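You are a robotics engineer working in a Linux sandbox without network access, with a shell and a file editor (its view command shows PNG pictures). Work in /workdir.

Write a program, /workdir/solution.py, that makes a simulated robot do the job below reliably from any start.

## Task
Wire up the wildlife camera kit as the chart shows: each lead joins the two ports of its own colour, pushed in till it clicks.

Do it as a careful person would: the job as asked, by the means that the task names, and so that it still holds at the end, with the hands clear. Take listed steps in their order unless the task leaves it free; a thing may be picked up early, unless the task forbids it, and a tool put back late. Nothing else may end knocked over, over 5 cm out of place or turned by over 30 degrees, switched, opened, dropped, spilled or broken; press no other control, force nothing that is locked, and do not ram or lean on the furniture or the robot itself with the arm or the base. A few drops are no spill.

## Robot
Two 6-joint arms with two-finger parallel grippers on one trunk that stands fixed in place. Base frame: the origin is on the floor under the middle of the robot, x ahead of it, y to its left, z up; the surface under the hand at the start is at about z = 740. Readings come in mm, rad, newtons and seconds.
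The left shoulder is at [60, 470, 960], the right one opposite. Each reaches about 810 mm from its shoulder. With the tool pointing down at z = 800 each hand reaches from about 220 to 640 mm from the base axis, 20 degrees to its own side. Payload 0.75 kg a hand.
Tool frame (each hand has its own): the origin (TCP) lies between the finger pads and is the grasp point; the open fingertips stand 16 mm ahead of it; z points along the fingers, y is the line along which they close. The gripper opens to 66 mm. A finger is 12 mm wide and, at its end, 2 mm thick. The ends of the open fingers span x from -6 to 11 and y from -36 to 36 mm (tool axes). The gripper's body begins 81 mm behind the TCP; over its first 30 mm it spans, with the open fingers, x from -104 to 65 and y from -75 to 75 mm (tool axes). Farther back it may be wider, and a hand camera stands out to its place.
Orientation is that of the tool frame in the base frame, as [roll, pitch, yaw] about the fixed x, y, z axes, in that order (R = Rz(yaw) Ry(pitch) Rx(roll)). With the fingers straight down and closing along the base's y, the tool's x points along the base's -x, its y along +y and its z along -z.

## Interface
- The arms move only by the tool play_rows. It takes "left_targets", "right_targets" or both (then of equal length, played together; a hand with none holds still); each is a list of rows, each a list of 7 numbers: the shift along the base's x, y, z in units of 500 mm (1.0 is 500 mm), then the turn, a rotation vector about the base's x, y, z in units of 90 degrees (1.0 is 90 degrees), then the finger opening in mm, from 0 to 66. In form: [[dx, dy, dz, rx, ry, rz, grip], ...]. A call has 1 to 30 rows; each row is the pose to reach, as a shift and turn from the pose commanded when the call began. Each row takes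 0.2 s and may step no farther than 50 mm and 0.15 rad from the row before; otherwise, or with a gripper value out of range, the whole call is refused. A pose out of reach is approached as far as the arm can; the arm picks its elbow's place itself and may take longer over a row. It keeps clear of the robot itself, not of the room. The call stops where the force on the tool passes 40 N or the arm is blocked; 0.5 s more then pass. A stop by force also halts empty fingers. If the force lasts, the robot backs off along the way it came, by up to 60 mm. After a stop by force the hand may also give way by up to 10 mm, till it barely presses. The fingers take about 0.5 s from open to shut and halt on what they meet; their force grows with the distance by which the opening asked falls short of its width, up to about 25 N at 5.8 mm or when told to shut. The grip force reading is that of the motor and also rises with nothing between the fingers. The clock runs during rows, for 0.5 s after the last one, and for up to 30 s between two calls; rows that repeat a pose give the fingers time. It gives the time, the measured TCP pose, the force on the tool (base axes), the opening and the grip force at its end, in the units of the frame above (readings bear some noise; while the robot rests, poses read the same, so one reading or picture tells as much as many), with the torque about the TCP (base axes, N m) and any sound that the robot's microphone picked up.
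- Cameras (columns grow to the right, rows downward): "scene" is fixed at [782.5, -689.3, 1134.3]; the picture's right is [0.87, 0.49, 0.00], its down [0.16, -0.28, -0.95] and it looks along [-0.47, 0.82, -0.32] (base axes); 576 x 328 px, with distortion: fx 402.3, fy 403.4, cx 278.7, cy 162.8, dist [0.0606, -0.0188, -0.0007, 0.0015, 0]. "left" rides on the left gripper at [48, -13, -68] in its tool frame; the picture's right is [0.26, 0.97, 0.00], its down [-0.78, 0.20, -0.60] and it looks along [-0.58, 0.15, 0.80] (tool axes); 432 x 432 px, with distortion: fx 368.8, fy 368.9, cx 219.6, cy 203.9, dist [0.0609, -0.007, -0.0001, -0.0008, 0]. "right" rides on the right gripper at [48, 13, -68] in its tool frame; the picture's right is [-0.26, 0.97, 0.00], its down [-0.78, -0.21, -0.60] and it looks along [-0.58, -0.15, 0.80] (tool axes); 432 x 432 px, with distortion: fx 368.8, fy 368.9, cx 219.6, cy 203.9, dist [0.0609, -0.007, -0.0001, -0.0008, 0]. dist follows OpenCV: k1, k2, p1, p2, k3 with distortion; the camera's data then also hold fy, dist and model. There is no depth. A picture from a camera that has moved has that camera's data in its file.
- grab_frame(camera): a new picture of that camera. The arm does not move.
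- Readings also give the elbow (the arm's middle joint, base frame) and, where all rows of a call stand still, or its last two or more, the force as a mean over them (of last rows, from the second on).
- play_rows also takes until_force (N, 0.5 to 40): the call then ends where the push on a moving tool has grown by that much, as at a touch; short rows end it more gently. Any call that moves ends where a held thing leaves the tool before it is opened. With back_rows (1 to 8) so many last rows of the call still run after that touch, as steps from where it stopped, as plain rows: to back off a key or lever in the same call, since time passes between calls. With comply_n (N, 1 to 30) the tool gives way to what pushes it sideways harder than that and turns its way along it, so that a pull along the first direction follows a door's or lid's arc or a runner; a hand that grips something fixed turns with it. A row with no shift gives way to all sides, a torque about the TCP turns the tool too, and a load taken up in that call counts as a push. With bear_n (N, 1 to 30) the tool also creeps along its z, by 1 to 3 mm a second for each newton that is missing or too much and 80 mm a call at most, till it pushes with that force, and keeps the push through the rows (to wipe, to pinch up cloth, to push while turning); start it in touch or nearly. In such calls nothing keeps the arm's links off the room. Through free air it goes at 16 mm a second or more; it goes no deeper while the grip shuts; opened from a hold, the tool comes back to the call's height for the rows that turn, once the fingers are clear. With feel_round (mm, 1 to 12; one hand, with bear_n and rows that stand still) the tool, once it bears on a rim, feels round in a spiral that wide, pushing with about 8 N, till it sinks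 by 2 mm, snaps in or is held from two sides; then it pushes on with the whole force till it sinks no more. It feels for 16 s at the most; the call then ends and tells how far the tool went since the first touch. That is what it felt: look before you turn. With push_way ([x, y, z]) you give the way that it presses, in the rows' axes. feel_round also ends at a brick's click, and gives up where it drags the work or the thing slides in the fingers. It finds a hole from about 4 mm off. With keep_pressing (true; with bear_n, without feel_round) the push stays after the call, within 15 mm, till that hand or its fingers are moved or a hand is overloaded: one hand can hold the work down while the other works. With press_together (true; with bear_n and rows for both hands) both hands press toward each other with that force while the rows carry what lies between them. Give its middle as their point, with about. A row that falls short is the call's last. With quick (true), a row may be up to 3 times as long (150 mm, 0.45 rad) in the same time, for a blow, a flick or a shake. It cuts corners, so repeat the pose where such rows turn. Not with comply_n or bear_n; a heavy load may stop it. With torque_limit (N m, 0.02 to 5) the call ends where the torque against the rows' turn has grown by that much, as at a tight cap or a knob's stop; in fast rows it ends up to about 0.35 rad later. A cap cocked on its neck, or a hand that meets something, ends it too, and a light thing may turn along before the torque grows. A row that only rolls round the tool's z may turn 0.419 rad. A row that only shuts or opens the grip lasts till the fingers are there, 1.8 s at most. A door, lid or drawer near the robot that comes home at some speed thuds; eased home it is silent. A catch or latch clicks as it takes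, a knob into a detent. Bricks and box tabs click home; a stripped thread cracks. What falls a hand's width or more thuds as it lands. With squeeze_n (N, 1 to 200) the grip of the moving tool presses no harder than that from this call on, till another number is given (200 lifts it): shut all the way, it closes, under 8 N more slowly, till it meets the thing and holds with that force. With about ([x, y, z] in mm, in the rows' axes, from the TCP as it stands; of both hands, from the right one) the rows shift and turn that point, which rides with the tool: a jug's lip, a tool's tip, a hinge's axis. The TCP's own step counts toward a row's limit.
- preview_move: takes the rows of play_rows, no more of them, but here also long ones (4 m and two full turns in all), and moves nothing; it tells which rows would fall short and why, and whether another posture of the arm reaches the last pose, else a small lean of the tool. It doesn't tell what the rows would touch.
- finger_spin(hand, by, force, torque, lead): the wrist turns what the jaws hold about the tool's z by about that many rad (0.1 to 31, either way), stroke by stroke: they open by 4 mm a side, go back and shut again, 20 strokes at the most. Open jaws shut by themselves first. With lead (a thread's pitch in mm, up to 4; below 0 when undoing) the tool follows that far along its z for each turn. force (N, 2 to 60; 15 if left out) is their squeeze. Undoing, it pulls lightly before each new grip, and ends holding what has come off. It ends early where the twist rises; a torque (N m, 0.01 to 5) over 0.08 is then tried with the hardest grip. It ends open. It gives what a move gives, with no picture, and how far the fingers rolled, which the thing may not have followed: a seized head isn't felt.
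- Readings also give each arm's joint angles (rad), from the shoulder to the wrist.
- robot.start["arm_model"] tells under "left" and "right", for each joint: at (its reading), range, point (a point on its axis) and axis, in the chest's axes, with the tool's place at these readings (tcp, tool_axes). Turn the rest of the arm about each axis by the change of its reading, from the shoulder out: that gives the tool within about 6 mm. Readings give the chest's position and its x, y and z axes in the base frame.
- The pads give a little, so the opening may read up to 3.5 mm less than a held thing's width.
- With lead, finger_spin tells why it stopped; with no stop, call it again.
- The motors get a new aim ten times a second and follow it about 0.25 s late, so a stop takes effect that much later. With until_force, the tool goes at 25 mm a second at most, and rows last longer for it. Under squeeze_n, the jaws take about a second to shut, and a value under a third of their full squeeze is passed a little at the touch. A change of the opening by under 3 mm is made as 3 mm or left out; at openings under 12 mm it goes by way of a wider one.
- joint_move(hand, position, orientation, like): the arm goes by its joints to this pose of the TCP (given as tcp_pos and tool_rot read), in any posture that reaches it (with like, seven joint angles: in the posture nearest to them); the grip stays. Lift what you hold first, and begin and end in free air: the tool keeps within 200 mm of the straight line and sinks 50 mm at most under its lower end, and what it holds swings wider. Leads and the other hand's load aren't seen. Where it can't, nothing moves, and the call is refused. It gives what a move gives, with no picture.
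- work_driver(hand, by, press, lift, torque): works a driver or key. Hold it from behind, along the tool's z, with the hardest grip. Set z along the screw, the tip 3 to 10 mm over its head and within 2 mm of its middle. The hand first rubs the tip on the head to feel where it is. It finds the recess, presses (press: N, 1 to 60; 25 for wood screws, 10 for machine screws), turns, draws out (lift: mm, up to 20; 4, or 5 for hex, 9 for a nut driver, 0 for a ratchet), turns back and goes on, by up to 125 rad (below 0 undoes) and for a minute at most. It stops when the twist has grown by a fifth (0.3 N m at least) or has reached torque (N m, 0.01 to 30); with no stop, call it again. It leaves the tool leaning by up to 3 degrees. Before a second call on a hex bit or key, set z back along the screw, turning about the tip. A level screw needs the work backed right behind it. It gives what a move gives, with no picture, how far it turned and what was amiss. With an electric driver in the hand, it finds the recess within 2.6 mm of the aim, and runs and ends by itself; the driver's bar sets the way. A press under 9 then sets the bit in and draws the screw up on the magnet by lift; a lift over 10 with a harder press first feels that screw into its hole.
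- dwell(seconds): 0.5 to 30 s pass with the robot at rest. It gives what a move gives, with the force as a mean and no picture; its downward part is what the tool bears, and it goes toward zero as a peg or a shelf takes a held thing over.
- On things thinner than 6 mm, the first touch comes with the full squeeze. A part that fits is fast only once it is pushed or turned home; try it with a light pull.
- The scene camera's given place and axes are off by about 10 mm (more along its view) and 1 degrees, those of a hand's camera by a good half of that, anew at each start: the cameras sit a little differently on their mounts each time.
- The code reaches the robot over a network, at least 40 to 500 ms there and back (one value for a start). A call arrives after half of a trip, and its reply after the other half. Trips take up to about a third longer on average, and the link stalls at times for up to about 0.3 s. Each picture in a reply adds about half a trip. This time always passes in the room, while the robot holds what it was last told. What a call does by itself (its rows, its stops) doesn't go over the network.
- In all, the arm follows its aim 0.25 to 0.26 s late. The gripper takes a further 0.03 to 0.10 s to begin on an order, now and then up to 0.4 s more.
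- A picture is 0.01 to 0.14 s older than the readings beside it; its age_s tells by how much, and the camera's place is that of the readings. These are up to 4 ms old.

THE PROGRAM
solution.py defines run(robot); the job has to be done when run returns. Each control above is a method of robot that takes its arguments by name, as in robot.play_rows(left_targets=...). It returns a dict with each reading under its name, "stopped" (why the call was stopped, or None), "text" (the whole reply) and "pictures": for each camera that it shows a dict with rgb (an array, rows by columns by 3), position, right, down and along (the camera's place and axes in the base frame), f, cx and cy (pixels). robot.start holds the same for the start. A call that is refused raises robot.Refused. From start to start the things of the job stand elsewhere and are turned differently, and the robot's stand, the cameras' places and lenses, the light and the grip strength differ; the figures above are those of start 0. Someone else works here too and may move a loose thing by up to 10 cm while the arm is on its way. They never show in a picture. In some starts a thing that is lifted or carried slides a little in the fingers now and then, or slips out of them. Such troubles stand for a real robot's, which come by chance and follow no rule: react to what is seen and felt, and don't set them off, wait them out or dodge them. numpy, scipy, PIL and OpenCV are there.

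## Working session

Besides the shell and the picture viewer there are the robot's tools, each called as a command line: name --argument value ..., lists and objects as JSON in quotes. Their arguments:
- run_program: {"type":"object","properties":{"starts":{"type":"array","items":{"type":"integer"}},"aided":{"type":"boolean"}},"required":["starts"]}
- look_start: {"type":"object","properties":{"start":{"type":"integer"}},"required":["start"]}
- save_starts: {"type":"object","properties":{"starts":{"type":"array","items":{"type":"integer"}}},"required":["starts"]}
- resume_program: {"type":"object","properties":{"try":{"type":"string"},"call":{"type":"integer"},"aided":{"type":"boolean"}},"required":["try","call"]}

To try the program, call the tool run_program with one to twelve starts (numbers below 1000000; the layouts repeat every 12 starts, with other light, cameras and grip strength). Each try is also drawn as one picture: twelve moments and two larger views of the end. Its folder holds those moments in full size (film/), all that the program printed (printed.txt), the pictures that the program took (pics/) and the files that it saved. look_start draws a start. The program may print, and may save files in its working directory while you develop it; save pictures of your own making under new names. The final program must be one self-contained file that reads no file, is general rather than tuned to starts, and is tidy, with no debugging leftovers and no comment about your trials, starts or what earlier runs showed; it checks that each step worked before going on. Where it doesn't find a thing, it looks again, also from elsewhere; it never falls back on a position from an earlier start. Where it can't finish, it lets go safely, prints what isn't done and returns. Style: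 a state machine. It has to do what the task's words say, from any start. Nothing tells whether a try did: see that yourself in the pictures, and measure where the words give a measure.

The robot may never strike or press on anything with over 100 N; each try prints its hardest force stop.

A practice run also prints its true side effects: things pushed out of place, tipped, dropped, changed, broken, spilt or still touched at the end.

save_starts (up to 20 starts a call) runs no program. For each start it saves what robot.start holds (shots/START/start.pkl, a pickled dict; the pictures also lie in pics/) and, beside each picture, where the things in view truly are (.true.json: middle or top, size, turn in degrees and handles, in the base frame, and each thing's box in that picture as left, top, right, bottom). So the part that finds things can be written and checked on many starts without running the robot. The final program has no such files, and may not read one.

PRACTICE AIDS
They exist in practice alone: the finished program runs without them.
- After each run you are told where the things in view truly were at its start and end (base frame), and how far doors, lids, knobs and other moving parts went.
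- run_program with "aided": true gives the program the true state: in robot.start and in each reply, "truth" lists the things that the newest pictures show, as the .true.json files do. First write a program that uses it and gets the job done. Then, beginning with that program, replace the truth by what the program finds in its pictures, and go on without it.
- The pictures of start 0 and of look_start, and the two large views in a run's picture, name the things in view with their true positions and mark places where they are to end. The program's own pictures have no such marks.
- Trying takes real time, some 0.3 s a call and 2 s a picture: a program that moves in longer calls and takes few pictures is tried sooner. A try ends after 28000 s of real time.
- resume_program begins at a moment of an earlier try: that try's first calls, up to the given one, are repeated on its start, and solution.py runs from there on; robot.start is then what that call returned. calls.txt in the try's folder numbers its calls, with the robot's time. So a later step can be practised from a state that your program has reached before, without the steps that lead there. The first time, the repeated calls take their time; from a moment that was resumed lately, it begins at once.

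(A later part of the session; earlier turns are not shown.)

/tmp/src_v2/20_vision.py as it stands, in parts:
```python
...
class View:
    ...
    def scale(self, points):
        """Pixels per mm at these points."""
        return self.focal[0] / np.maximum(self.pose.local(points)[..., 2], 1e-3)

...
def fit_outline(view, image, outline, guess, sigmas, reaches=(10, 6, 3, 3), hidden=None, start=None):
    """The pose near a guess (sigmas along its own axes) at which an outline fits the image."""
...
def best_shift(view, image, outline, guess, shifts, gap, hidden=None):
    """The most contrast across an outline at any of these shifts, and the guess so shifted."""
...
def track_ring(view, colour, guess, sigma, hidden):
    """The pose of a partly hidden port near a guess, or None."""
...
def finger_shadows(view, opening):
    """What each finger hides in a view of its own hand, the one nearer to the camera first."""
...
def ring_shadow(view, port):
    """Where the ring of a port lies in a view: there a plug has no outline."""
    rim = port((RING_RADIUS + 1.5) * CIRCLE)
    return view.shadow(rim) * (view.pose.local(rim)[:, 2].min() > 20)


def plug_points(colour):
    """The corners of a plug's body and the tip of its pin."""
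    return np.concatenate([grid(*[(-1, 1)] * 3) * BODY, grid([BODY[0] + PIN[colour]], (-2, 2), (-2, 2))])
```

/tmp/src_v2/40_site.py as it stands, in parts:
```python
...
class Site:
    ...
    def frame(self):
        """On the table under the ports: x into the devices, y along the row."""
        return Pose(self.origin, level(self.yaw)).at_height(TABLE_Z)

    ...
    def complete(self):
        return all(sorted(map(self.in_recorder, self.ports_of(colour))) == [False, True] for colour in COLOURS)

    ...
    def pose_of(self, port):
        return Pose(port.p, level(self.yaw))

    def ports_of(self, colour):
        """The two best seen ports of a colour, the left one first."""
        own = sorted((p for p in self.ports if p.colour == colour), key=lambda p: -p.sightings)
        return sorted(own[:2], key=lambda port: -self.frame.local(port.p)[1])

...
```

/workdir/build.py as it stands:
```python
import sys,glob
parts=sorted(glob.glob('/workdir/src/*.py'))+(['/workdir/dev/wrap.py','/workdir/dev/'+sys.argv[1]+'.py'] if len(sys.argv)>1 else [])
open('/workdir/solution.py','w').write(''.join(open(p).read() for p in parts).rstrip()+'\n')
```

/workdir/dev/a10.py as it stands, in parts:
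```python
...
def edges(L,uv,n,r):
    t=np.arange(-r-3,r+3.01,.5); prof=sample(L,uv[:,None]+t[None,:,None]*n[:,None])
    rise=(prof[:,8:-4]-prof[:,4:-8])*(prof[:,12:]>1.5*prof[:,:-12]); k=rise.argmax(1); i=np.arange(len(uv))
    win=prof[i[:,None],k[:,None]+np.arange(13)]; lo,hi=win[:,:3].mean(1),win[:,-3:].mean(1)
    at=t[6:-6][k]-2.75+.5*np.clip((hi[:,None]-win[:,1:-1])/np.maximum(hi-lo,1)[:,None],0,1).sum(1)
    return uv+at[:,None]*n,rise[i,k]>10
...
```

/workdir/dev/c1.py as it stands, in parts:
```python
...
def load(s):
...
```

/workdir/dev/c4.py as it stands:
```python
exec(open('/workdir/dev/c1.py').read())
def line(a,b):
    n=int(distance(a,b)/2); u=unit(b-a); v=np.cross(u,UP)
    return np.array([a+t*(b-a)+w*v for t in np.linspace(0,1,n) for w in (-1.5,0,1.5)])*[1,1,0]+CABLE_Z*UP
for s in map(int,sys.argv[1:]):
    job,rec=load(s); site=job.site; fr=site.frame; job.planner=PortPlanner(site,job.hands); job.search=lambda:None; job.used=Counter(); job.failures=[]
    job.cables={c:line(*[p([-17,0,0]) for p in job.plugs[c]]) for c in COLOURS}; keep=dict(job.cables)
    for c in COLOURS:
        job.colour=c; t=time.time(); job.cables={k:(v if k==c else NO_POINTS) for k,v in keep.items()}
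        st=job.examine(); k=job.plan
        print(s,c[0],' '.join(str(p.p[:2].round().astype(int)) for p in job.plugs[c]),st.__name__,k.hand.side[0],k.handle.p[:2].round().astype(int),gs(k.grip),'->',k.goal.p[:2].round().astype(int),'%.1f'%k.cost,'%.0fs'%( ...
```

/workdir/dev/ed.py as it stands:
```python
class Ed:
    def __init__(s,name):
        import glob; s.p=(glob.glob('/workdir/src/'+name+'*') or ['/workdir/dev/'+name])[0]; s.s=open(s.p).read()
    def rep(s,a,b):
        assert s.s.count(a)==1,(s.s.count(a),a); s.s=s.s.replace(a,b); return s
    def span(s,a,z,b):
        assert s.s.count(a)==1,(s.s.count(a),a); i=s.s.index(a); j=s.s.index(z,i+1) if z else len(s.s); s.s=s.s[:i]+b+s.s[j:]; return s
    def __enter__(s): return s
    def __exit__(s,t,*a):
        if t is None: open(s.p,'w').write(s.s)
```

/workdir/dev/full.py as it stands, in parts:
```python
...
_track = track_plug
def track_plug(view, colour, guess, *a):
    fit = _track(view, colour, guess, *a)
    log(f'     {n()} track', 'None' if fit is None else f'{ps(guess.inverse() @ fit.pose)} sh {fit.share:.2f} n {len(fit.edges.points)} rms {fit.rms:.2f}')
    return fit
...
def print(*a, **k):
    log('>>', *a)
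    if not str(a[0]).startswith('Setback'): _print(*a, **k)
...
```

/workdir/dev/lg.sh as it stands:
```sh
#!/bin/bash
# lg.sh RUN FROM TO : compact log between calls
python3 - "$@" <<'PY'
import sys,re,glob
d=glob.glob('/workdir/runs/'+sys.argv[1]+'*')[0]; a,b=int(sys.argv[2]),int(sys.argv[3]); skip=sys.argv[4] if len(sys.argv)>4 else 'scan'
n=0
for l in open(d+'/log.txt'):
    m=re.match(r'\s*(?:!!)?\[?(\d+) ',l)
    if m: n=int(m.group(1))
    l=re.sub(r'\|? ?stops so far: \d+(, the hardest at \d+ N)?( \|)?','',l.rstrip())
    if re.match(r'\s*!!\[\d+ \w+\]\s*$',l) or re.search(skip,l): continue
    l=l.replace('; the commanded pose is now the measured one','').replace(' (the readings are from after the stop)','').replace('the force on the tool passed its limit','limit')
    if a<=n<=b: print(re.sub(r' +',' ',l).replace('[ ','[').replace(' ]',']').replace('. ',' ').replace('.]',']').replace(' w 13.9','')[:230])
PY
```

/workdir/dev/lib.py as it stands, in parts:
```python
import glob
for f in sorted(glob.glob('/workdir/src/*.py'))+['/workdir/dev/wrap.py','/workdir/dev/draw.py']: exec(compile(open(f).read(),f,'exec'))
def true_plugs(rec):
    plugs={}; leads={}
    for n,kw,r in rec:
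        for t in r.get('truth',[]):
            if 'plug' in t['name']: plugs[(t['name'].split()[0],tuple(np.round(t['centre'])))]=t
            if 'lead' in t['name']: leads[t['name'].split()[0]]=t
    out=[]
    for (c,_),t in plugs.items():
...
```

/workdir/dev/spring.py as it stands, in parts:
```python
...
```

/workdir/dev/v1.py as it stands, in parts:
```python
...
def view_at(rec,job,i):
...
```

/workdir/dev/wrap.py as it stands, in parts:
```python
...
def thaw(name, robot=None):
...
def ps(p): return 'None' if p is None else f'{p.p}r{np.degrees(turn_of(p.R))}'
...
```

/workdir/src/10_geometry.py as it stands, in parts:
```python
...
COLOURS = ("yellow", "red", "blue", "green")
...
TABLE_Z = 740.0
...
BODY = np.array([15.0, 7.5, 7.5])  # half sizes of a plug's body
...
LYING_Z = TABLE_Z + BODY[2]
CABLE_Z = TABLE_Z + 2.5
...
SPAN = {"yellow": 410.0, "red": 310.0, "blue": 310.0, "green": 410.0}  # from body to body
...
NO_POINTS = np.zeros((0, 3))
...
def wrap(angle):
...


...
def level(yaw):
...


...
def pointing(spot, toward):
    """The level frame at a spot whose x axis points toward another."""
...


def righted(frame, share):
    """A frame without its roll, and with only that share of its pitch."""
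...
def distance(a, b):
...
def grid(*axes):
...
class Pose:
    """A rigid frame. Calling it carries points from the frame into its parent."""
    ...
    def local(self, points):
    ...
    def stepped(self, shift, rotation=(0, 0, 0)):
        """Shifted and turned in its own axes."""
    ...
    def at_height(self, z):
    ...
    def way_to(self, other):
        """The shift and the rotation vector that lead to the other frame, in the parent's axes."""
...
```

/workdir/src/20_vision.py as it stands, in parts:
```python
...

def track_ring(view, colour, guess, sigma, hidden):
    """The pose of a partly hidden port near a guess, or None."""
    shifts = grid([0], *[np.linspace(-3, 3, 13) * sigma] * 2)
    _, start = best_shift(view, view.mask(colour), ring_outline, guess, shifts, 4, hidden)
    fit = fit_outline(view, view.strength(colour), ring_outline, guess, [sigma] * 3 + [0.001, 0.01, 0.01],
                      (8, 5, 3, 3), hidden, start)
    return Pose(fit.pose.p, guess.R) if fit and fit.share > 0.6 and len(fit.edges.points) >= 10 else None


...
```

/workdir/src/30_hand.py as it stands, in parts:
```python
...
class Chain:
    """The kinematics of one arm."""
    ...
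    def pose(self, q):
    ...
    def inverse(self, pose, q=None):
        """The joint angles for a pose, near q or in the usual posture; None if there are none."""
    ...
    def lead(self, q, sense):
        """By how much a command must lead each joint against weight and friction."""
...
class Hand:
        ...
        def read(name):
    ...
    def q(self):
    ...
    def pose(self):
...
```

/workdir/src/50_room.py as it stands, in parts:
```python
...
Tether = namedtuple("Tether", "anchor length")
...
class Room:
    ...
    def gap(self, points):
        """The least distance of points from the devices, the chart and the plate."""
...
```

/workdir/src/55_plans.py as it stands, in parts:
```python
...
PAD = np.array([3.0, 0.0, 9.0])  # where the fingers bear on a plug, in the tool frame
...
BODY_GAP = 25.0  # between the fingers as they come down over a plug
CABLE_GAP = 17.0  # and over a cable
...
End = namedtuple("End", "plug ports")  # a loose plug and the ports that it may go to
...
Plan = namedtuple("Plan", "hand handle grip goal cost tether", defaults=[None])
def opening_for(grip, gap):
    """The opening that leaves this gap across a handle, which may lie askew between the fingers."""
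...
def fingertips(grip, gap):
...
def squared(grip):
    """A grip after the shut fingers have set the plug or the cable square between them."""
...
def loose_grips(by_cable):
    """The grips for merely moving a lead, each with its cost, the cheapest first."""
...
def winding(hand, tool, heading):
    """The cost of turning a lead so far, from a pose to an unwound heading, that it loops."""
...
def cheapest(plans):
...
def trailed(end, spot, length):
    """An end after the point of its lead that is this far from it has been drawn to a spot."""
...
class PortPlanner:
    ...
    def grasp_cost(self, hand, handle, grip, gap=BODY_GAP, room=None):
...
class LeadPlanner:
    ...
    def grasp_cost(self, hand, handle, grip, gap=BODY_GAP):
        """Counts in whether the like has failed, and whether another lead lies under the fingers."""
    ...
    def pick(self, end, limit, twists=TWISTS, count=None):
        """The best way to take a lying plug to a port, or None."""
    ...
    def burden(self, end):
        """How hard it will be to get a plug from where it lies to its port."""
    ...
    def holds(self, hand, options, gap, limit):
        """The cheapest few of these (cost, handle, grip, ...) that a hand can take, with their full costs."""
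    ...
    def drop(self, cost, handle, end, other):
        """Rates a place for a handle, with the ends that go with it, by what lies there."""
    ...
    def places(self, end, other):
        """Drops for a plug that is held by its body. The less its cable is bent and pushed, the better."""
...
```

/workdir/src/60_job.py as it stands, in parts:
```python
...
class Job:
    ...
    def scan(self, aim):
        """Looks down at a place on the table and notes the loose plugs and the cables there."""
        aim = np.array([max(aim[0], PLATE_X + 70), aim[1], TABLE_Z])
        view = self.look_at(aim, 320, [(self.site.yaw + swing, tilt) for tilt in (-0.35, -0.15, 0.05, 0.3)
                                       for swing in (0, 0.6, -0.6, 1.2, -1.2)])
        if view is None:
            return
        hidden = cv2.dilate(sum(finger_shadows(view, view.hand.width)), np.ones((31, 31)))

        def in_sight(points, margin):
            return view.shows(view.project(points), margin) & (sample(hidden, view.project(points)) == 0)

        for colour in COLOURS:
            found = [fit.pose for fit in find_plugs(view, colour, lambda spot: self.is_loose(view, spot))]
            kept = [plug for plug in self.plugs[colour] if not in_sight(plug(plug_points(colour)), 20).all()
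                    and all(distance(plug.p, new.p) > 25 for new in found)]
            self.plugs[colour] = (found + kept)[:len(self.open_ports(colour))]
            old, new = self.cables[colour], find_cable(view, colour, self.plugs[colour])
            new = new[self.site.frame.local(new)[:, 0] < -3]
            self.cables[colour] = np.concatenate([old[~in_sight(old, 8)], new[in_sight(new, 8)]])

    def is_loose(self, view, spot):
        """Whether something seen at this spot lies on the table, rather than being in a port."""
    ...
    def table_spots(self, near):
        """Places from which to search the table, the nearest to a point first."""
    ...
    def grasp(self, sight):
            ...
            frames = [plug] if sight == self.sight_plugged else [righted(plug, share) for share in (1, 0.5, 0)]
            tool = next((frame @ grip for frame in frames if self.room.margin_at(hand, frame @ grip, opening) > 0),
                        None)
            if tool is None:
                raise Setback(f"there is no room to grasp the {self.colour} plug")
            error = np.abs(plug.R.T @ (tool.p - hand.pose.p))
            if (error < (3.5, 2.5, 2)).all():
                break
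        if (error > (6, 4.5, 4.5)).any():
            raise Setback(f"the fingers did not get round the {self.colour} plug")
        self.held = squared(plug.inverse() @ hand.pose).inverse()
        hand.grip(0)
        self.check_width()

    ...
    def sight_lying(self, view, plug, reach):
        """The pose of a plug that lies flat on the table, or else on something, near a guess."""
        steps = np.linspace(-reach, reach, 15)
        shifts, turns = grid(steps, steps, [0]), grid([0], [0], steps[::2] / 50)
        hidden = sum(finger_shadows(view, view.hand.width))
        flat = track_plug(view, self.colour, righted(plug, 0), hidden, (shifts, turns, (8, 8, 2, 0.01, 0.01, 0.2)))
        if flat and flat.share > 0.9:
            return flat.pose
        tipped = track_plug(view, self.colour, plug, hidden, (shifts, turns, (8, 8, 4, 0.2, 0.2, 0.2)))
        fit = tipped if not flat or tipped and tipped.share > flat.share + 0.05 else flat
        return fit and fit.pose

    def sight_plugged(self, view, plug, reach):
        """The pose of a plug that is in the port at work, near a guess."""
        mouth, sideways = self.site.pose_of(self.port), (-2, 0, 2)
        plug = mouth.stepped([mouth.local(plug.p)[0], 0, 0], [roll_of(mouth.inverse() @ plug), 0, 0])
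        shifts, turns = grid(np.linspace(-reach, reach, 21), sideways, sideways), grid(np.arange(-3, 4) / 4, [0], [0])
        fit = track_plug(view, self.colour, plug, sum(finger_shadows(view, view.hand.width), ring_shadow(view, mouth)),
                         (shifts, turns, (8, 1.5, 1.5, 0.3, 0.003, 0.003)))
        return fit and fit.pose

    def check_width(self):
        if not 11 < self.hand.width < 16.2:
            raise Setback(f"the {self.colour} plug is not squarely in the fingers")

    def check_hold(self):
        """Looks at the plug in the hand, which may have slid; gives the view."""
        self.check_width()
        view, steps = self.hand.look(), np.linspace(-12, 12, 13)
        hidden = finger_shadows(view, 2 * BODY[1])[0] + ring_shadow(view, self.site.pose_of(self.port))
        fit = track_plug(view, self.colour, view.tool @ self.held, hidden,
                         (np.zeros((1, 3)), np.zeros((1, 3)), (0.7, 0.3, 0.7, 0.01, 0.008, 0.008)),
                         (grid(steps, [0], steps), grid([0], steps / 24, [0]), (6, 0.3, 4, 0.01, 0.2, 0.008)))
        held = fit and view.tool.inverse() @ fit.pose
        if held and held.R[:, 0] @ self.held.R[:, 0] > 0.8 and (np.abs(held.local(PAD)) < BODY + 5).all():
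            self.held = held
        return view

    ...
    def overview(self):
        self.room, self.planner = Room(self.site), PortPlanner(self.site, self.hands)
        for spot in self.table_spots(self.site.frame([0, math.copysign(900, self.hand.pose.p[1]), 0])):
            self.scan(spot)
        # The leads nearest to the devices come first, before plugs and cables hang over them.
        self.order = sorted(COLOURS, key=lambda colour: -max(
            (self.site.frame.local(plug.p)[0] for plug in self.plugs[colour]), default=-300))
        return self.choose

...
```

```bash
cd /workdir && dev/lg.sh 029_start3 412 486 'scan|choose|examine|track|recover|free_hand' | cut -c1-100 | awk '{printf "%s; ", $0} END {print ""}' | sed 's/ tip / /g; s/stopped in row . (left hand): limit at/STOP/g'; echo; dev/lg.sh 029_start2 452 487 'scan|choose|examine|track|recover|free_hand' | cut -c1-100 | awk '{printf "%s; ", $0} END {print ""}' | sed 's/ tip / /g'
```

```text
 412 [-5.5 -2.6 -0.2] F [-12.9 1.2 1.6] w 13.8;  413 [-4.6 -0.3 -0.3] F [-11.8 0.3 3] w 13.8;  414 sight True [-0.7 -0.2 -0.7] [-4.4 -0.4 -0.4];  415 [-3.5 -1.2 -0.6] F [-13.4 1.7 1.7] w 13.8;  416 [-2.4 -1.4 -0.9] F [-13.4 1.5 2.7] w 13.8;  417 [0.3 -1.7 -1] F [-13.8 1.3 1.9] w 13.8;  418 [1.8 -1.6 -1.1] F [-16.5 1.9 4.5] w 13.8;  419 [2.2 -0.9 -1.2] F [-18.8 1.9 4.6] w 13.8 ff 1;  420 [4.4 -0.2 -0.4] F [-5.5 -0.7 1.5] w 13.8 ff 2;  421 [7.3 0.1 -0.1] F [-16.2 1.5 1.4] w 13.8 ff 4; [421 667s] push red left;  422 [11.2 -0.3 -0.1] F [-19.3 2.6 4.6] w 13.8 ff 2;  423 [14.2 -0.3 -0.5] F [-21.2 3 4.9] w 13.8 ff 2;  424 [16.7 -0.2 -0.7] F [-21.8 2.4 5.2] w 13.8 ff 2;  425 [18.5 -0.4 -1] F [-23.7 2.6 5.6] w 13.8 ff 2;  426 [19.1 -0.7 -1.5] F [-29.2 3.6 8.7] w 13.8 ff 2;  427 [19.6 -0.5 -2.2] F [-35.6 4.8 8.6] w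 13.8 ff 4;  428 [19.5 -0.8 -2.2] F [-8.1 -1.7 -0.5] w 13.8 ff 7;  429 [19.6 -0.6 -2.3] F [-2.2 -4.1 1.1] w 13.8 ff 10;  430 [19.8 -0.6 -2.2] F [-5.8 -2.5 3.1] w 13.8 ff 12;  431 [23.3 -0.4 0.5] F [-25.2 1.2 2.6] w 13.8 ff 14;  432 [25.7 -0.5 0.4] F [-36.4 2.9 4.4] w 13.8 ff 14;  !![433 play_rows] STOP 40 N;  433 [26.7 -0.8 -0.2] F [0.4 -0.4 2.6] w 13.8 ff 14;  434 [27.6 -0.7 -0] F [-28.1 2.6 0.2] w 13.8 ff 14;  435 [29.7 -0.6 -0.1] F [-38.4 2.9 1.5] w 13.8 ff 17;  !![436 play_rows] STOP 40 N;  436 [29.9 -0.4 -1.1] F [9 -2.4 4.8] w 13.8 ff 17;  !![437 play_rows] STOP 40 N;  437 [30 -0.5 -1.8] F [0.8 -0.5 4.2] w 13.8 ff 17;  438 [30.8 -0.7 -0.3] F [-8.9 -3.3 2.1] w 13.8 ff 17;  !![439 play_rows] STOP 40 N;  439 [31.3 -0.5 -0.1] F [-4.7 1.2 1.2] w 13.8 ff 20;  !![440 play_rows] STOP 40 N;  440 [32.1 -0.3 -1.3] F [7.6 -1.5 4.1] w 13.8 ff 20; [440 686s] release red left;  441 [32.1 -0.4 -1] F [3.9 -2.7 1.4] w 13.8 ff 0;  442 [32.1 -0.4 -0.8] F [7.5 -3.2 4.3] w 13.8 ff 0;  444 released [-12.9 0 0]r[0 0 0] False;  plan regrip red left [457.6 -65 776.1]h-45 t20 r0 s-0 a-8 -> [466.8 -74.1 776.1] cost 0.4 | plugs [; [444 691s] regrip red left; >> Setback in regrip: there is no room to grasp the red plug; [459 711s] inspect red left;  466 inspected red [-18.9 0 0]r[-2.5 0 0] False;  plan regrip red left [453.3 -60.8 776.1]h-45 t20 r0 s-0 a-8 -> [466.8 -74.1 776.1] cost 0.4 | plugs; [466 719s] regrip red left;  474 grasped [-5.2 0 12.8]r[0 -160 0] w 13.8 wanted [-4.2 0 12.7]r[0 -160 0]; [474 728s] push red left;  475 [27.6 0.3 -1] F [-28.7 4.6 7.4] w 13.8 ff 2;  476 [27.8 0.2 -1.2] F [-30.5 4.5 9.1] w 13.8 ff 4;  477 [27.8 -0 -1.1] F [-6.3 -1 -2.7] w 13.8 ff 7;  478 [27.9 0.1 -1.1] F [-0.3 -2.3 1.5] w 13.8 ff 10;  479 [27.9 -0 -1.1] F [-10.4 -1 -3.1] w 13.8 ff 12;  480 [27.9 -0.1 -1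] F [-20.8 1 -4.9] w 13.8 ff 14;  481 [28.1 -0.1 -0.8] F [-16.7 0.1 -4.4] w 13.8 ff 17;  482 [28.4 0 -0.7] F [-20 0.2 4.2] w 13.8 ff 20; [482 735s] release red left;  483 [27.9 0.3 -0.3] F [15.1 -3 1.1] w 13.8 ff 0;  484 [27.9 0.2 -0.3] F [9.7 -2.8 -2.2] w 13.8 ff 0;  486 released [-15 0 0]r[-0.9 0 0] True; 

 452 hold [-3.2 0.1 16.4]r[-0.6 -160 0.8] w 13.8;  454 [-17.6 -6.1 -0.1] F [1.7 7.5 1.2] w 13.8;  455 hold [-3 0.2 16.4]r[-0.9 -159.9 1.3] w 13.8;  455 sight True [-1.6 -0.4 -0.3] [-16.2 -5.4 0.1];  entry [0 0] 3.3; [455 702s] enter red left;  456 [-6.2 0.5 0] F [-1.1 -9 -4.5] w 13.8;  457 [-4.9 -0.5 0.1] F [-0.7 -8.6 -3.8] w 13.8;  458 sight True [-1.7 -0.3 -0.5] [-4.8 -0.7 0.3];  459 [-4 0.1 -0.1] F [-1.6 -8.8 -3.2] w 13.8;  460 [-1.4 -0.3 -0.1] F [-1.5 -5.9 -1.6] w 13.8;  461 [0.7 -1.1 1] F [-1.5 -5.1 -4] w 13.8;  462 [1.5 -0.8 1.2] F [-1.5 -6.4 -2.7] w 13.8;  463 [4.1 0.3 -0.5] F [-0.9 -2.5 -3] w 13.8 ff 1;  464 [10.2 0.4 0.3] F [-0.5 5.9 -2.6] w 13.8 ff 2; [464 710s] push red left;  465 [10.9 -0.2 -0] F [-3.8 -5.8 -5.3] w 13.8 ff 2;  466 [11.5 -0.1 -0.2] F [-5.4 -8 -3.3] w 13.8 ff 4;  467 [11.7 -0.1 -0.1] F [-7.7 3.8 -2.2] w 13.8 ff 7;  468 [13.4 0 -0.5] F [-9.1 -7.3 -5.2] w 13.8 ff 7;  469 [13.4 0 -0.6] F [-8.7 -7.8 -6.4] w 13.8 ff 7;  470 [18.5 -0.1 0.4] F [-5 8.2 3.2] w 13.8 ff 8;  471 [18.5 -0.1 0.3] F [-11 -9.9 -5.5] w 13.8 ff 8;  472 [18.6 -0.3 0.4] F [-9.7 6.7 2.8] w 13.8 ff 10;  473 [18.8 -0.3 0.3] F [-13 2.6 -2.2] w 13.8 ff 13;  474 [19.3 -0.3 0.5] F [-13.9 4.7 -1.5] w 13.8 ff 16;  475 [19.9 -0.1 0.7] F [-18.3 -8.4 -2.1] w 13.8 ff 18;  476 [20 -0.7 0.8] F [-18.1 1.2 -3.8] w 13.8 ff 20;  477 [20.1 -1 1] F [-17.5 8.2 -2.3] ff 23;  478 [20.3 -1.3 1] F [-18.9 12.5 -2] ff 25;  479 [20.4 -1.2 1.2] F [-19.7 13.9 -2.2] ff 28;  480 [20.4 -1.3 1.4] F [-20.8 8.7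 -4.6] ff 30;  481 [20.6 -1.8 0.3] F [-17.9 -1.3 -7.6] w 14.0 ff 30;  482 [21 -1.5 0.6] F [-20.8 18.7 0.2] w 14.0 ff 30;  483 [20.9 -1.5 0.7] F [-17.8 15.1 -10.3] w 14.0 ff 30; [483 729s] release red left;  484 [21.1 -1 0.9] F [1.8 6.4 -3.1] ff 0;  485 [21.1 -1.1 0.9] F [-0 4.9 -0.7] ff 0;  487 released [-23.9 0 0]r[0 0 0] False;  plan regrip red right [416.1 160.5 776]h45 t46 r0 s-0 a-8 -> [433.1 177.3 776] cost 7.2 | plugs []; [487 734s] regrip red left; 
```

```bash
cd /workdir && dev/lg.sh 029_start3 445 473 'scan|choose|examine|recover|free_hand|plan' | cut -c1-100; python3 - <<'EOF'
import sys; sys.path.insert(0,'dev')
from ed import Ed
with Ed('55') as e:
    e.span("def winding(","def cheapest(",'''def winding(hand, tool, heading):
    """By how much a lead is turned so far that it loops, between a pose and an unwound heading."""
    return max(0.0, abs(hand.chain.heading(hand.chain.inverse(tool)) - heading) - 2.5)


''')
    e.rep("cost += winding(hand, handle @ grip, heading) if","cost += 4 * winding(hand, handle @ grip, heading) if")
    e.rep("cost += winding(hand, end.plug @ grip, self.site.yaw)","cost += 2 * winding(hand, end.plug @ grip, self.site.yaw)")
    e.rep('''MOST_PUSH = 30.0  # N
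''','''STIFF_LENGTH = 70.0  # a plug this near to where its cable is held turns with the fingers
MOST_PUSH = 30.0  # N
''')
    e.rep('''        self.burdens = {}
''','''        self.burdens = {}
        self.anchor = next((port for port in self.site.ports_of(colour) if port.plug), None)
''')
    e.span('''        return next((Tether(self.site.pose_of(port)([-40''',"    def grasp_cost(self, hand, handle, grip, gap=BODY_GAP):\n        \"\"\"Counts",'''        return self.anchor and Tether(self.tail_of(self.anchor), SPAN[self.colour] - 25 - length)

    def tail_of(self, port):
        return self.site.pose_of(port)([-40, 0, 0])

    def sprung_heading(self, port, spot):
        """The heading to which a plug at a spot springs if its other end is in a port."""
        out = self.site.yaw + math.pi
        return out + 1.5 * wrap(pointing(self.tail_of(port), spot).heading - out)

''')
    e.span('''        cost, tips = self.planner.grasp_cost(hand, handle, grip, gap), handle(''',"    def pick(",'''        cost, tool = self.planner.grasp_cost(hand, handle, grip, gap), handle @ grip
        if cost == math.inf:
            return cost
        for plan in self.failures:
            way = (plan.handle @ plan.grip).way_to(tool)
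            cost += 1.5 * (plan.hand is hand and np.linalg.norm(way / np.repeat([25, 0.22], 3)) < 1)
        tips = handle(fingertips(grip, gap))
        below = Pose(tips.mean(0), level(tool.heading))
        reach = below.local(tool(grid((-8, 12), [0], [-2])))[:, 0]
        x, y, _ = below.local(self.clutter).T
        under = (x > min(*reach, -5) - 2) & (x < max(*reach, 5) + 2) & (abs(y) < opening_for(grip, gap) / 2 + 4)
        return cost + min(1.0, under.sum() / 8) * (3.5 if tips[:, 2].min() < TABLE_Z + 6 else 1.5)

''')
    e.span("    def take_up(self, end, other, limit):","    def holds(",'''    def sprung_burden(self, end, port):
        """The same for a plug whose other end is in a port, so that the cable will turn it a little."""
        spring = wrap(self.sprung_heading(port, end.plug.p) - end.plug.heading) / 2
        return np.mean([self.burden(End(end.plug.stepped([0, 0, 0], [0, 0, spring + swing]), end.ports))
                        for swing in (-0.35, 0.35)])

    def take_up(self, end, other, limit):
        """The best way to take one end to its port, or None."""
        cost, port = 0.0, end.ports[0]
        if other:
            # Slack in the springy cable may push the other plug about.
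            cost = max(0, SPAN[self.colour] - distance(port.p, other.plug.p)) / 120
            cost += self.sprung_burden(trailed(other, self.tail_of(port), SPAN[self.colour] - 35), port)
        plan = self.pick(end, limit - cost)
        return plan and plan._replace(cost=plan.cost + cost)

''')
    e.span("    def drop(self, cost, handle, end, other):",None,'''    def drops(self, end, other, length=0.0):
        """(cost, handle, end, other end) for places to put down a lead that is held this far from a plug.

        The less its springy cable is bent and pushed together, the better.
        """
        plug, drops = end.plug, []
        root = (other.plug.p if other else self.tail_of(self.anchor) if self.anchor
                else plug([-SPAN[self.colour], 0, 0]))
        bend = wrap(plug.heading - pointing(root, plug.p).heading)
        for spot in self.spots:
            after = trailed(other, spot, SPAN[self.colour] - length)
            natural = (self.sprung_heading(self.anchor, spot) if self.anchor
                       else pointing(root, spot).heading + bend * (after is other))
            trailing = [wrap(pointing(spot, plug.p).heading - natural)] * int(distance(spot, plug.p) > length + 40)
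            for swing in np.radians((0, 30, -30, 60, -60, 100, -100)) if length < STIFF_LENGTH else trailing:
                handle = Pose(spot, level(natural + swing)).at_height(CABLE_Z if length else LYING_Z)
                place = handle.stepped([length, 0, 0]).at_height(LYING_Z)
                depth, (x, y, _) = self.site.frame.local(place.p)[0], np.abs(place.local(self.clutter)).T
                cost = (distance(place.p, plug.p) / 150 + abs(swing) * (2.0 if self.anchor else 0.7)
                        + max(0, distance(root, plug.p) - distance(root, place.p)) / 120
                        + min(2.0, ((x < 32) & (y < 22)).sum() / 20) + max(0, -135 - depth) / 50)
                if depth > -180 and np.linalg.norm(plug.way_to(place) / np.repeat([30, 0.4], 3)) > 1:
                    drops.append((cost, handle, End(place, end.ports), after))
        return sorted(drops, key=lambda drop: drop[0])

    def best_drop(self, hand, q, grip, drops, tether, limit):
        """The cost and the handle's pose of the best of these drops, for a hand that starts at q."""
        best, heading = (limit, None), hand.chain.heading(q)
        for cost, handle, end, other in drops:
            if cost >= best[0]:
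                break
            if tether and distance(handle.p, tether.anchor) > tether.length - 25:
                continue
            cost += self.planner.grasp_cost(hand, handle, grip)
            if cost < best[0] and self.planner.room.gap(end.plug(plug_points(self.colour))) > 15:
                cost += 4 * winding(hand, handle @ grip, heading) + self.burden(other)
                if cost < best[0]:
                    cost += self.sprung_burden(end, self.anchor) if self.anchor else self.burden(end)
                    best = min(best, (cost, handle), key=lambda pair: pair[0])
        return best

    def shift(self, end, other, limit):
        """The best way to take a plug by its body and put it down elsewhere, or None.

        That may also serve to draw the other end out of a bad place.
        """
        best, drops = Plan(None, None, None, None, limit), self.drops(end, other)
        options = [(cost, end.plug, grip) for cost, grip in loose_grips(False)]
        for hand in self.hands:
            for cost, _, grip in self.holds(hand, options, BODY_GAP, best.cost):
                extra, place = self.best_drop(hand, hand.chain.inverse(end.plug @ grip), squared(grip), drops,
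                                              self.tether(), best.cost - cost)
                if place:
                    best = Plan(hand, end.plug, grip, place, cost + extra, self.tether())
        return best if best.hand else None

    def tow(self, end, other, limit, sure=True):
        """The best way to pinch the cable behind a plug and draw it to a better place, or None.

        Unless the plug is sure to be the lead's end, the cable is drawn no farther from its other end.
        """
        best = Plan(None, None, None, None, limit)
        options = sorted(((cost + length / 100, piece, grip, length)
                          for piece, length in list(follow_cable(self.cable, end.plug))[1::2]
                          for cost, grip in loose_grips(True)), key=lambda option: option[0])
        for hand in self.hands:
            for cost, piece, grip, length in self.holds(hand, options, CABLE_GAP, best.cost):
                tether = self.tether(length)
                if tether:
                    now = distance(piece.p, tether.anchor) + 25
                    tether = Tether(tether.anchor, max(now, tether.length) if sure else now)
                extra, place = self.best_drop(hand, hand.chain.inverse(piece @ grip), squared(grip),
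                                              self.drops(end, other, length), tether, best.cost - cost)
                if place:
                    best = Plan(hand, piece, grip, place, cost + extra, tether)
        return best if best.hand else None


''')
with Ed('20') as e:
    e.rep('''    def misfit(self, points, edges):''','''    def patches(self, colour):
        """The mask, grown over the glossy parts next to it, which hold less of the colour."""
        mask, strength = self.mask(colour), self.strength(colour)
        peak = cv2.dilate(cv2.blur(strength * mask, (5, 5)), np.ones((61, 61)))
        return np.maximum(mask, (strength > 0.45 * peak) & (peak > 30))

    def misfit(self, points, edges):''')
    e.rep("    mask, strength, scale, best = view.mask(colour), view.strength(colour), view.scale(guess.p), None","    mask, strength, scale, best = view.patches(colour), view.strength(colour), view.scale(guess.p), None")
    e.rep('''def follow_cable(''','''def crossings(view):
    """For each pair of leads, the area in which the first one is seen to lie across the second."""
    masks = {colour: view.mask(colour) for colour in COLOURS}
    disc = cv2.getStructuringElement(cv2.MORPH_ELLIPSE, (31, 31))
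    gaps = {colour: cv2.morphologyEx(cv2.dilate(mask, np.ones((3, 3))), cv2.MORPH_CLOSE, disc)
            - cv2.dilate(mask, np.ones((3, 3))) for colour, mask in masks.items()}
    return Counter({(upper, lower): (masks[upper] * gaps[lower]).sum()
                    for upper, lower in itertools.permutations(COLOURS, 2)})


def follow_cable(''')
with Ed('60') as e:
    e.rep("lead.places(end, None)","lead.drops(end, None)")
    e.rep('''        self.inspections = 0
''','''        self.inspections = 0
''')
EOF
cat > /tmp/t.py <<'EOF'
exec(open('/workdir/dev/v1.py').read())
for s in range(12):
    d=sorted(glob.glob(f'/workdir/runs/0*_start{s}'))
    d=[x for x in d if os.path.exists(x+'/rec.pkl') and os.path.exists(x+'/job.pkl')][-1] if (os:=__import__('os')) else 0
    job=thaw(d+'/job.pkl'); rec=pickle.load(open(d+'/rec.pkl','rb'))
    for h in job.hands: h.chain=Chain(rec[0][2],h.side)
    tot=Counter(); k=0
    for i,(n,kw,r) in enumerate(rec[:56]):
        if n=='grab_frame' and i>20:
            v=view_at(rec,job,i)
            if v.pose.R[2,2]<-0.85 and v.pose.p[2]>1000 and k<5: tot+=crossings(v); k+=1
    print(s,d[-12:],k,{a[0]+b[0]:int(v) for (a,b),v in tot.items() if v>2})
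EOF
python3 /tmp/t.py
```

```text
 448 track [-5.4 -0.9 -0]r[-1.7 -0 0.1] sh 1.00 n 26 rms 0.29
 451 track [-5.9 0.1 -0.3]r[15.2 -0 0.1] sh 0.67 n 22 rms 0.40
 454 track [5.4 -1.4 -0.2]r[-12.7 -0 0.1] sh 0.88 n 22 rms 0.37
 456 track [2.3 0.2 -4.2]r[71.6 0 0] sh 0.77 n 23 rms 0.51
>> Setback in regrip: there is no room to grasp the red plug
[459 711s] inspect red left
 462 track [-6.3 -1.1 0.1]r[-4 0 0] sh 1.00 n 17 rms 0.23
 464 track [-6 -0.1 0.2]r[-2.5 0 0] sh 1.00 n 17 rms 0.18
 466 track [-10.2 -0.8 -0.3]r[31.1 -0 0] sh 0.76 n 16 rms 0.32
 466 inspected red [-18.9 0 0]r[-2.5 0 0] False
[466 719s] regrip red left
 468 track [0.9 -1 -0.4]r[-0.6 -0 0.1] sh 1.00 n 26 rms 0.19
 470 track [-0.6 -0.7 -0.4]r[2.2 -0 0.1] sh 1.00 n 26 rms 0.30
 473 track [0.6 -0.8 -1]r[-0.6 -0 0.1] sh 0.93 n 25 rms 0.38
0 s/029_start0 5 {}
1 s/009_start1 5 {}
2 s/029_start2 5 {'yr': 5, 'yg': 8, 'ry': 60, 'rg': 29, 'gy': 39}
3 s/029_start3 5 {'yg': 40}
4 s/009_start4 5 {'yg': 40}Traceback (most recent call last):
  File "/tmp/t.py", line 5, in <module>
    job=thaw(d+'/job.pkl'); rec=pickle.load(open(d+'/rec.pkl','rb'))
  File "/workdir/dev/wrap.py", line 34, in thaw
    return U(open(name, 'rb')).load()
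           ~~~~~~~~~~~~~~~~~~~~~~~~^^
  File "/workdir/dev/wrap.py", line 33, in persistent_load
    def persistent_load(s, k): return robot if k == 'robot' else globals()[k[4:]]
                                                                 ~~~~~~~~~^^^^^^^
KeyError: 'Pick'
```

```bash
cd /workdir && python3 - <<'EOF'
import sys; sys.path.insert(0,'dev')
from ed import Ed
with Ed('20') as e:
    e.span("def track_plug(","def track_ring(",'''def track_plug(view, colour, guess, hidden, sigmas, shifts=NO_POINTS, turns=NO_POINTS):
    """The fit of a plug near a guess, or None. It is also sought at these shifts and turns."""
    patches, strength, scale, best = view.patches(colour), view.strength(colour), view.scale(guess.p), None
    starts = [best_shift(view, patches, plug_outline, guess.stepped([0, 0, 0], rotation), shifts, 1.5 * scale, hidden)
              for rotation in [np.zeros(3), *turns] if len(shifts)]
    starts[1:] = sorted(starts[1:], key=lambda pair: -pair[0])[:2]
    for start in [start for _, start in starts] + [guess]:
        fit = fit_outline(view, strength, plug_outline, guess, sigmas,
                          (max(3, 2.5 * scale), max(3, 1.5 * scale), 3, 3), hidden, start)
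        if fit and len(fit.edges.points) >= 10 and fit.share > 0.55:
            best = better(best, fit, 0.04)
        if best and best.share > 0.92:
            break
    return best


def better(fit, rival, lead):
    """The first fit, unless the rival's outline matches better by this lead."""
    return rival if rival and (not fit or rival.share > fit.share + lead) else fit


''')
with Ed('60') as e:
    e.span("        steps = np.linspace(-reach, reach, 15)","    def sight_plugged",'''        steps, hidden = np.linspace(-reach, reach, 15), sum(finger_shadows(view, view.hand.width))
        search = grid(steps, steps, [0]), grid([0], [0], steps[::2] / 50)
        fit = track_plug(view, self.colour, righted(plug, 0), hidden, (8, 8, 2, 0.01, 0.01, 0.2), *search)
        if not fit or fit.share < 0.9:
            fit = better(fit, track_plug(view, self.colour, plug, hidden, (8, 8, 4, 0.2, 0.2, 0.2), *search), 0.05)
        return fit and fit.pose

''')
    e.span("        shifts, turns = grid(np.linspace(-reach, reach, 21)","    def check_width",'''        hidden = sum(finger_shadows(view, view.hand.width), ring_shadow(view, mouth))
        fit = track_plug(view, self.colour, plug, hidden, (8, 1.5, 1.5, 0.3, 0.003, 0.003),
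                         grid(np.linspace(-reach, reach, 21), sideways, sideways),
                         grid(np.arange(-3, 4) * reach / 80, [0], [0]))
        return fit and fit.pose

''')
    e.span("        fit = track_plug(view, self.colour, view.tool @ self.held, hidden,","        held = fit and",'''        plug = view.tool @ self.held
        fit = track_plug(view, self.colour, plug, hidden, (0.7, 0.3, 0.7, 0.01, 0.008, 0.008))
        if not fit or fit.share < 0.85:
            fit = better(fit, track_plug(view, self.colour, plug, hidden, (6, 0.3, 4, 0.01, 0.2, 0.008),
                                         grid(steps, [0], steps), grid([0], steps / 24, [0])), 0.12)
''')
    e.rep('''        if (error > (6, 4.5, 4.5)).any():
''','''        if error[1:].max() > 4.5 or abs(plug.local(hand.pose(PAD))[0]) > BODY[0] - 2:
''')
    e.rep('''        if view is None:
            return
        hidden = cv2.dilate''','''        if view is None:
            return None
        hidden = cv2.dilate''')
    e.rep('''            self.cables[colour] = np.concatenate([old[~in_sight(old, 8)], new[in_sight(new, 8)]])
''','''            self.cables[colour] = np.concatenate([old[~in_sight(old, 8)], new[in_sight(new, 8)]])
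        return view
''')
    e.span('''        for spot in self.table_spots(self.site.frame([0, math.copysign(900''',"        return self.choose",'''        spots = self.table_spots(self.site.frame([0, math.copysign(900, self.hand.pose.p[1]), 0]))
        across = sum(map(crossings, filter(None, map(self.scan, spots))), Counter())
        depth = {colour: max((self.site.frame.local(plug.p)[0] for plug in plugs), default=-300)
                 for colour, plugs in self.plugs.items()}
        # A lead comes before those that it lies across, and those near the devices before cables hang over them.
        self.order = min(itertools.permutations(COLOURS), key=lambda order: sum(
            1000 * (across[late, early] > across[early, late] + 12) + max(0, depth[late] - depth[early])
            for early, late in itertools.combinations(order, 2)))
''')
    e.rep('''        """Looks down at a place on the table and notes the loose plugs and the cables there."""''','''        """Looks down at a place on the table and notes the loose plugs and the cables there; gives the view."""''')
EOF
cat > dev/v2.py <<'EOF'
exec(open('/workdir/dev/v1.py').read())
# replays the sightings of grasps with disturbed guesses
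import re
rng=np.random.default_rng(1); n=bad=0
for run in sys.argv[1:]:
    d=glob.glob('/workdir/runs/'+run+'*')[0]; rec=pickle.load(open(d+'/rec.pkl','rb'))
    for f in sorted(glob.glob(d+'/job_*_take_up.pkl')+glob.glob(d+'/job_*_shift.pkl')+glob.glob(d+'/job_*_regrip.pkl'),key=lambda f:int(f.split('_')[-2 if 'take' not in f else -3])):
        job=thaw(f); i0=job.call; job.port=job.plan.goal
        for h in job.hands: h.chain=Chain(rec[0][2],h.side)
        sight=job.sight_plugged if 'regrip' in f else job.sight_lying; plug=job.plan.handle; k=0; out=[]
        for i in range(i0+1,min(i0+22,len(rec))):
            if rec[i][0]=='play_rows' and rec[i][2][job.plan.hand.side+'_width']<20: break
            if rec[i][0]!='grab_frame': continue
            v=view_at(rec,job,i)
            if v.hand.width>50 or k>2: break
            reach=5 if k else 21; ref=sight(v,plug,reach); k+=1
            if ref is None: out.append(f'{i}:None'); break
            for _ in range(2):
                g=ref.stepped(rng.normal(size=3)*[1,1,.3]*(1.5 if reach==5 else 5),[0,0,rng.normal()*(.02 if reach==5 else .08)]); r=sight(v,g if reach==5 else righted(g,0),reach); n+=1
                w=r and Pose().way_to(ref.inverse()@r)
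                if r is None or np.linalg.norm(w[:3])>2.5 or np.linalg.norm(w[4:])>.12: bad+=1; out.append(f'{i}:'+ps(r and ref.inverse()@r))
            plug=ref
        if out: print(run,job.colour,*out)
print(bad,'of',n)
EOF
(python3 dev/v2.py 029_start0 029_start6 > /tmp/o1 2>&1 & python3 dev/v2.py 029_start2 029_start3 > /tmp/o2 2>&1; wait; cat /tmp/o1 /tmp/o2)
```

```text
0 of 140
029_start2 red 351:[-0.1  0.6  3.6]r[-4.  -7.2  0.8] 351:[-0.1  0.5  3.2]r[-3.8 -7.2  0.8]
029_start3 green 285:[-1.2  0.6  2.7]r[-4.8  8.4 -2.4]
029_start3 blue 581:[-2.4  0.4  1.2]r[-3.6 -1.4  0.1]
4 of 218
```

```bash
cd /workdir
python3 dev/c4.py 10 5 && python3 build.py full
```

```text
10 y [403 -90] [206 259] shift r [403 -90] t0 r0 s-0 a-2 -> [ 508 -143] 6.9 44s
10 g [314 177] [ 558 -152] shift r [ 558 -152] t15 r10 s-0 a-2 -> [ 635 -312] 2.4 8s
```

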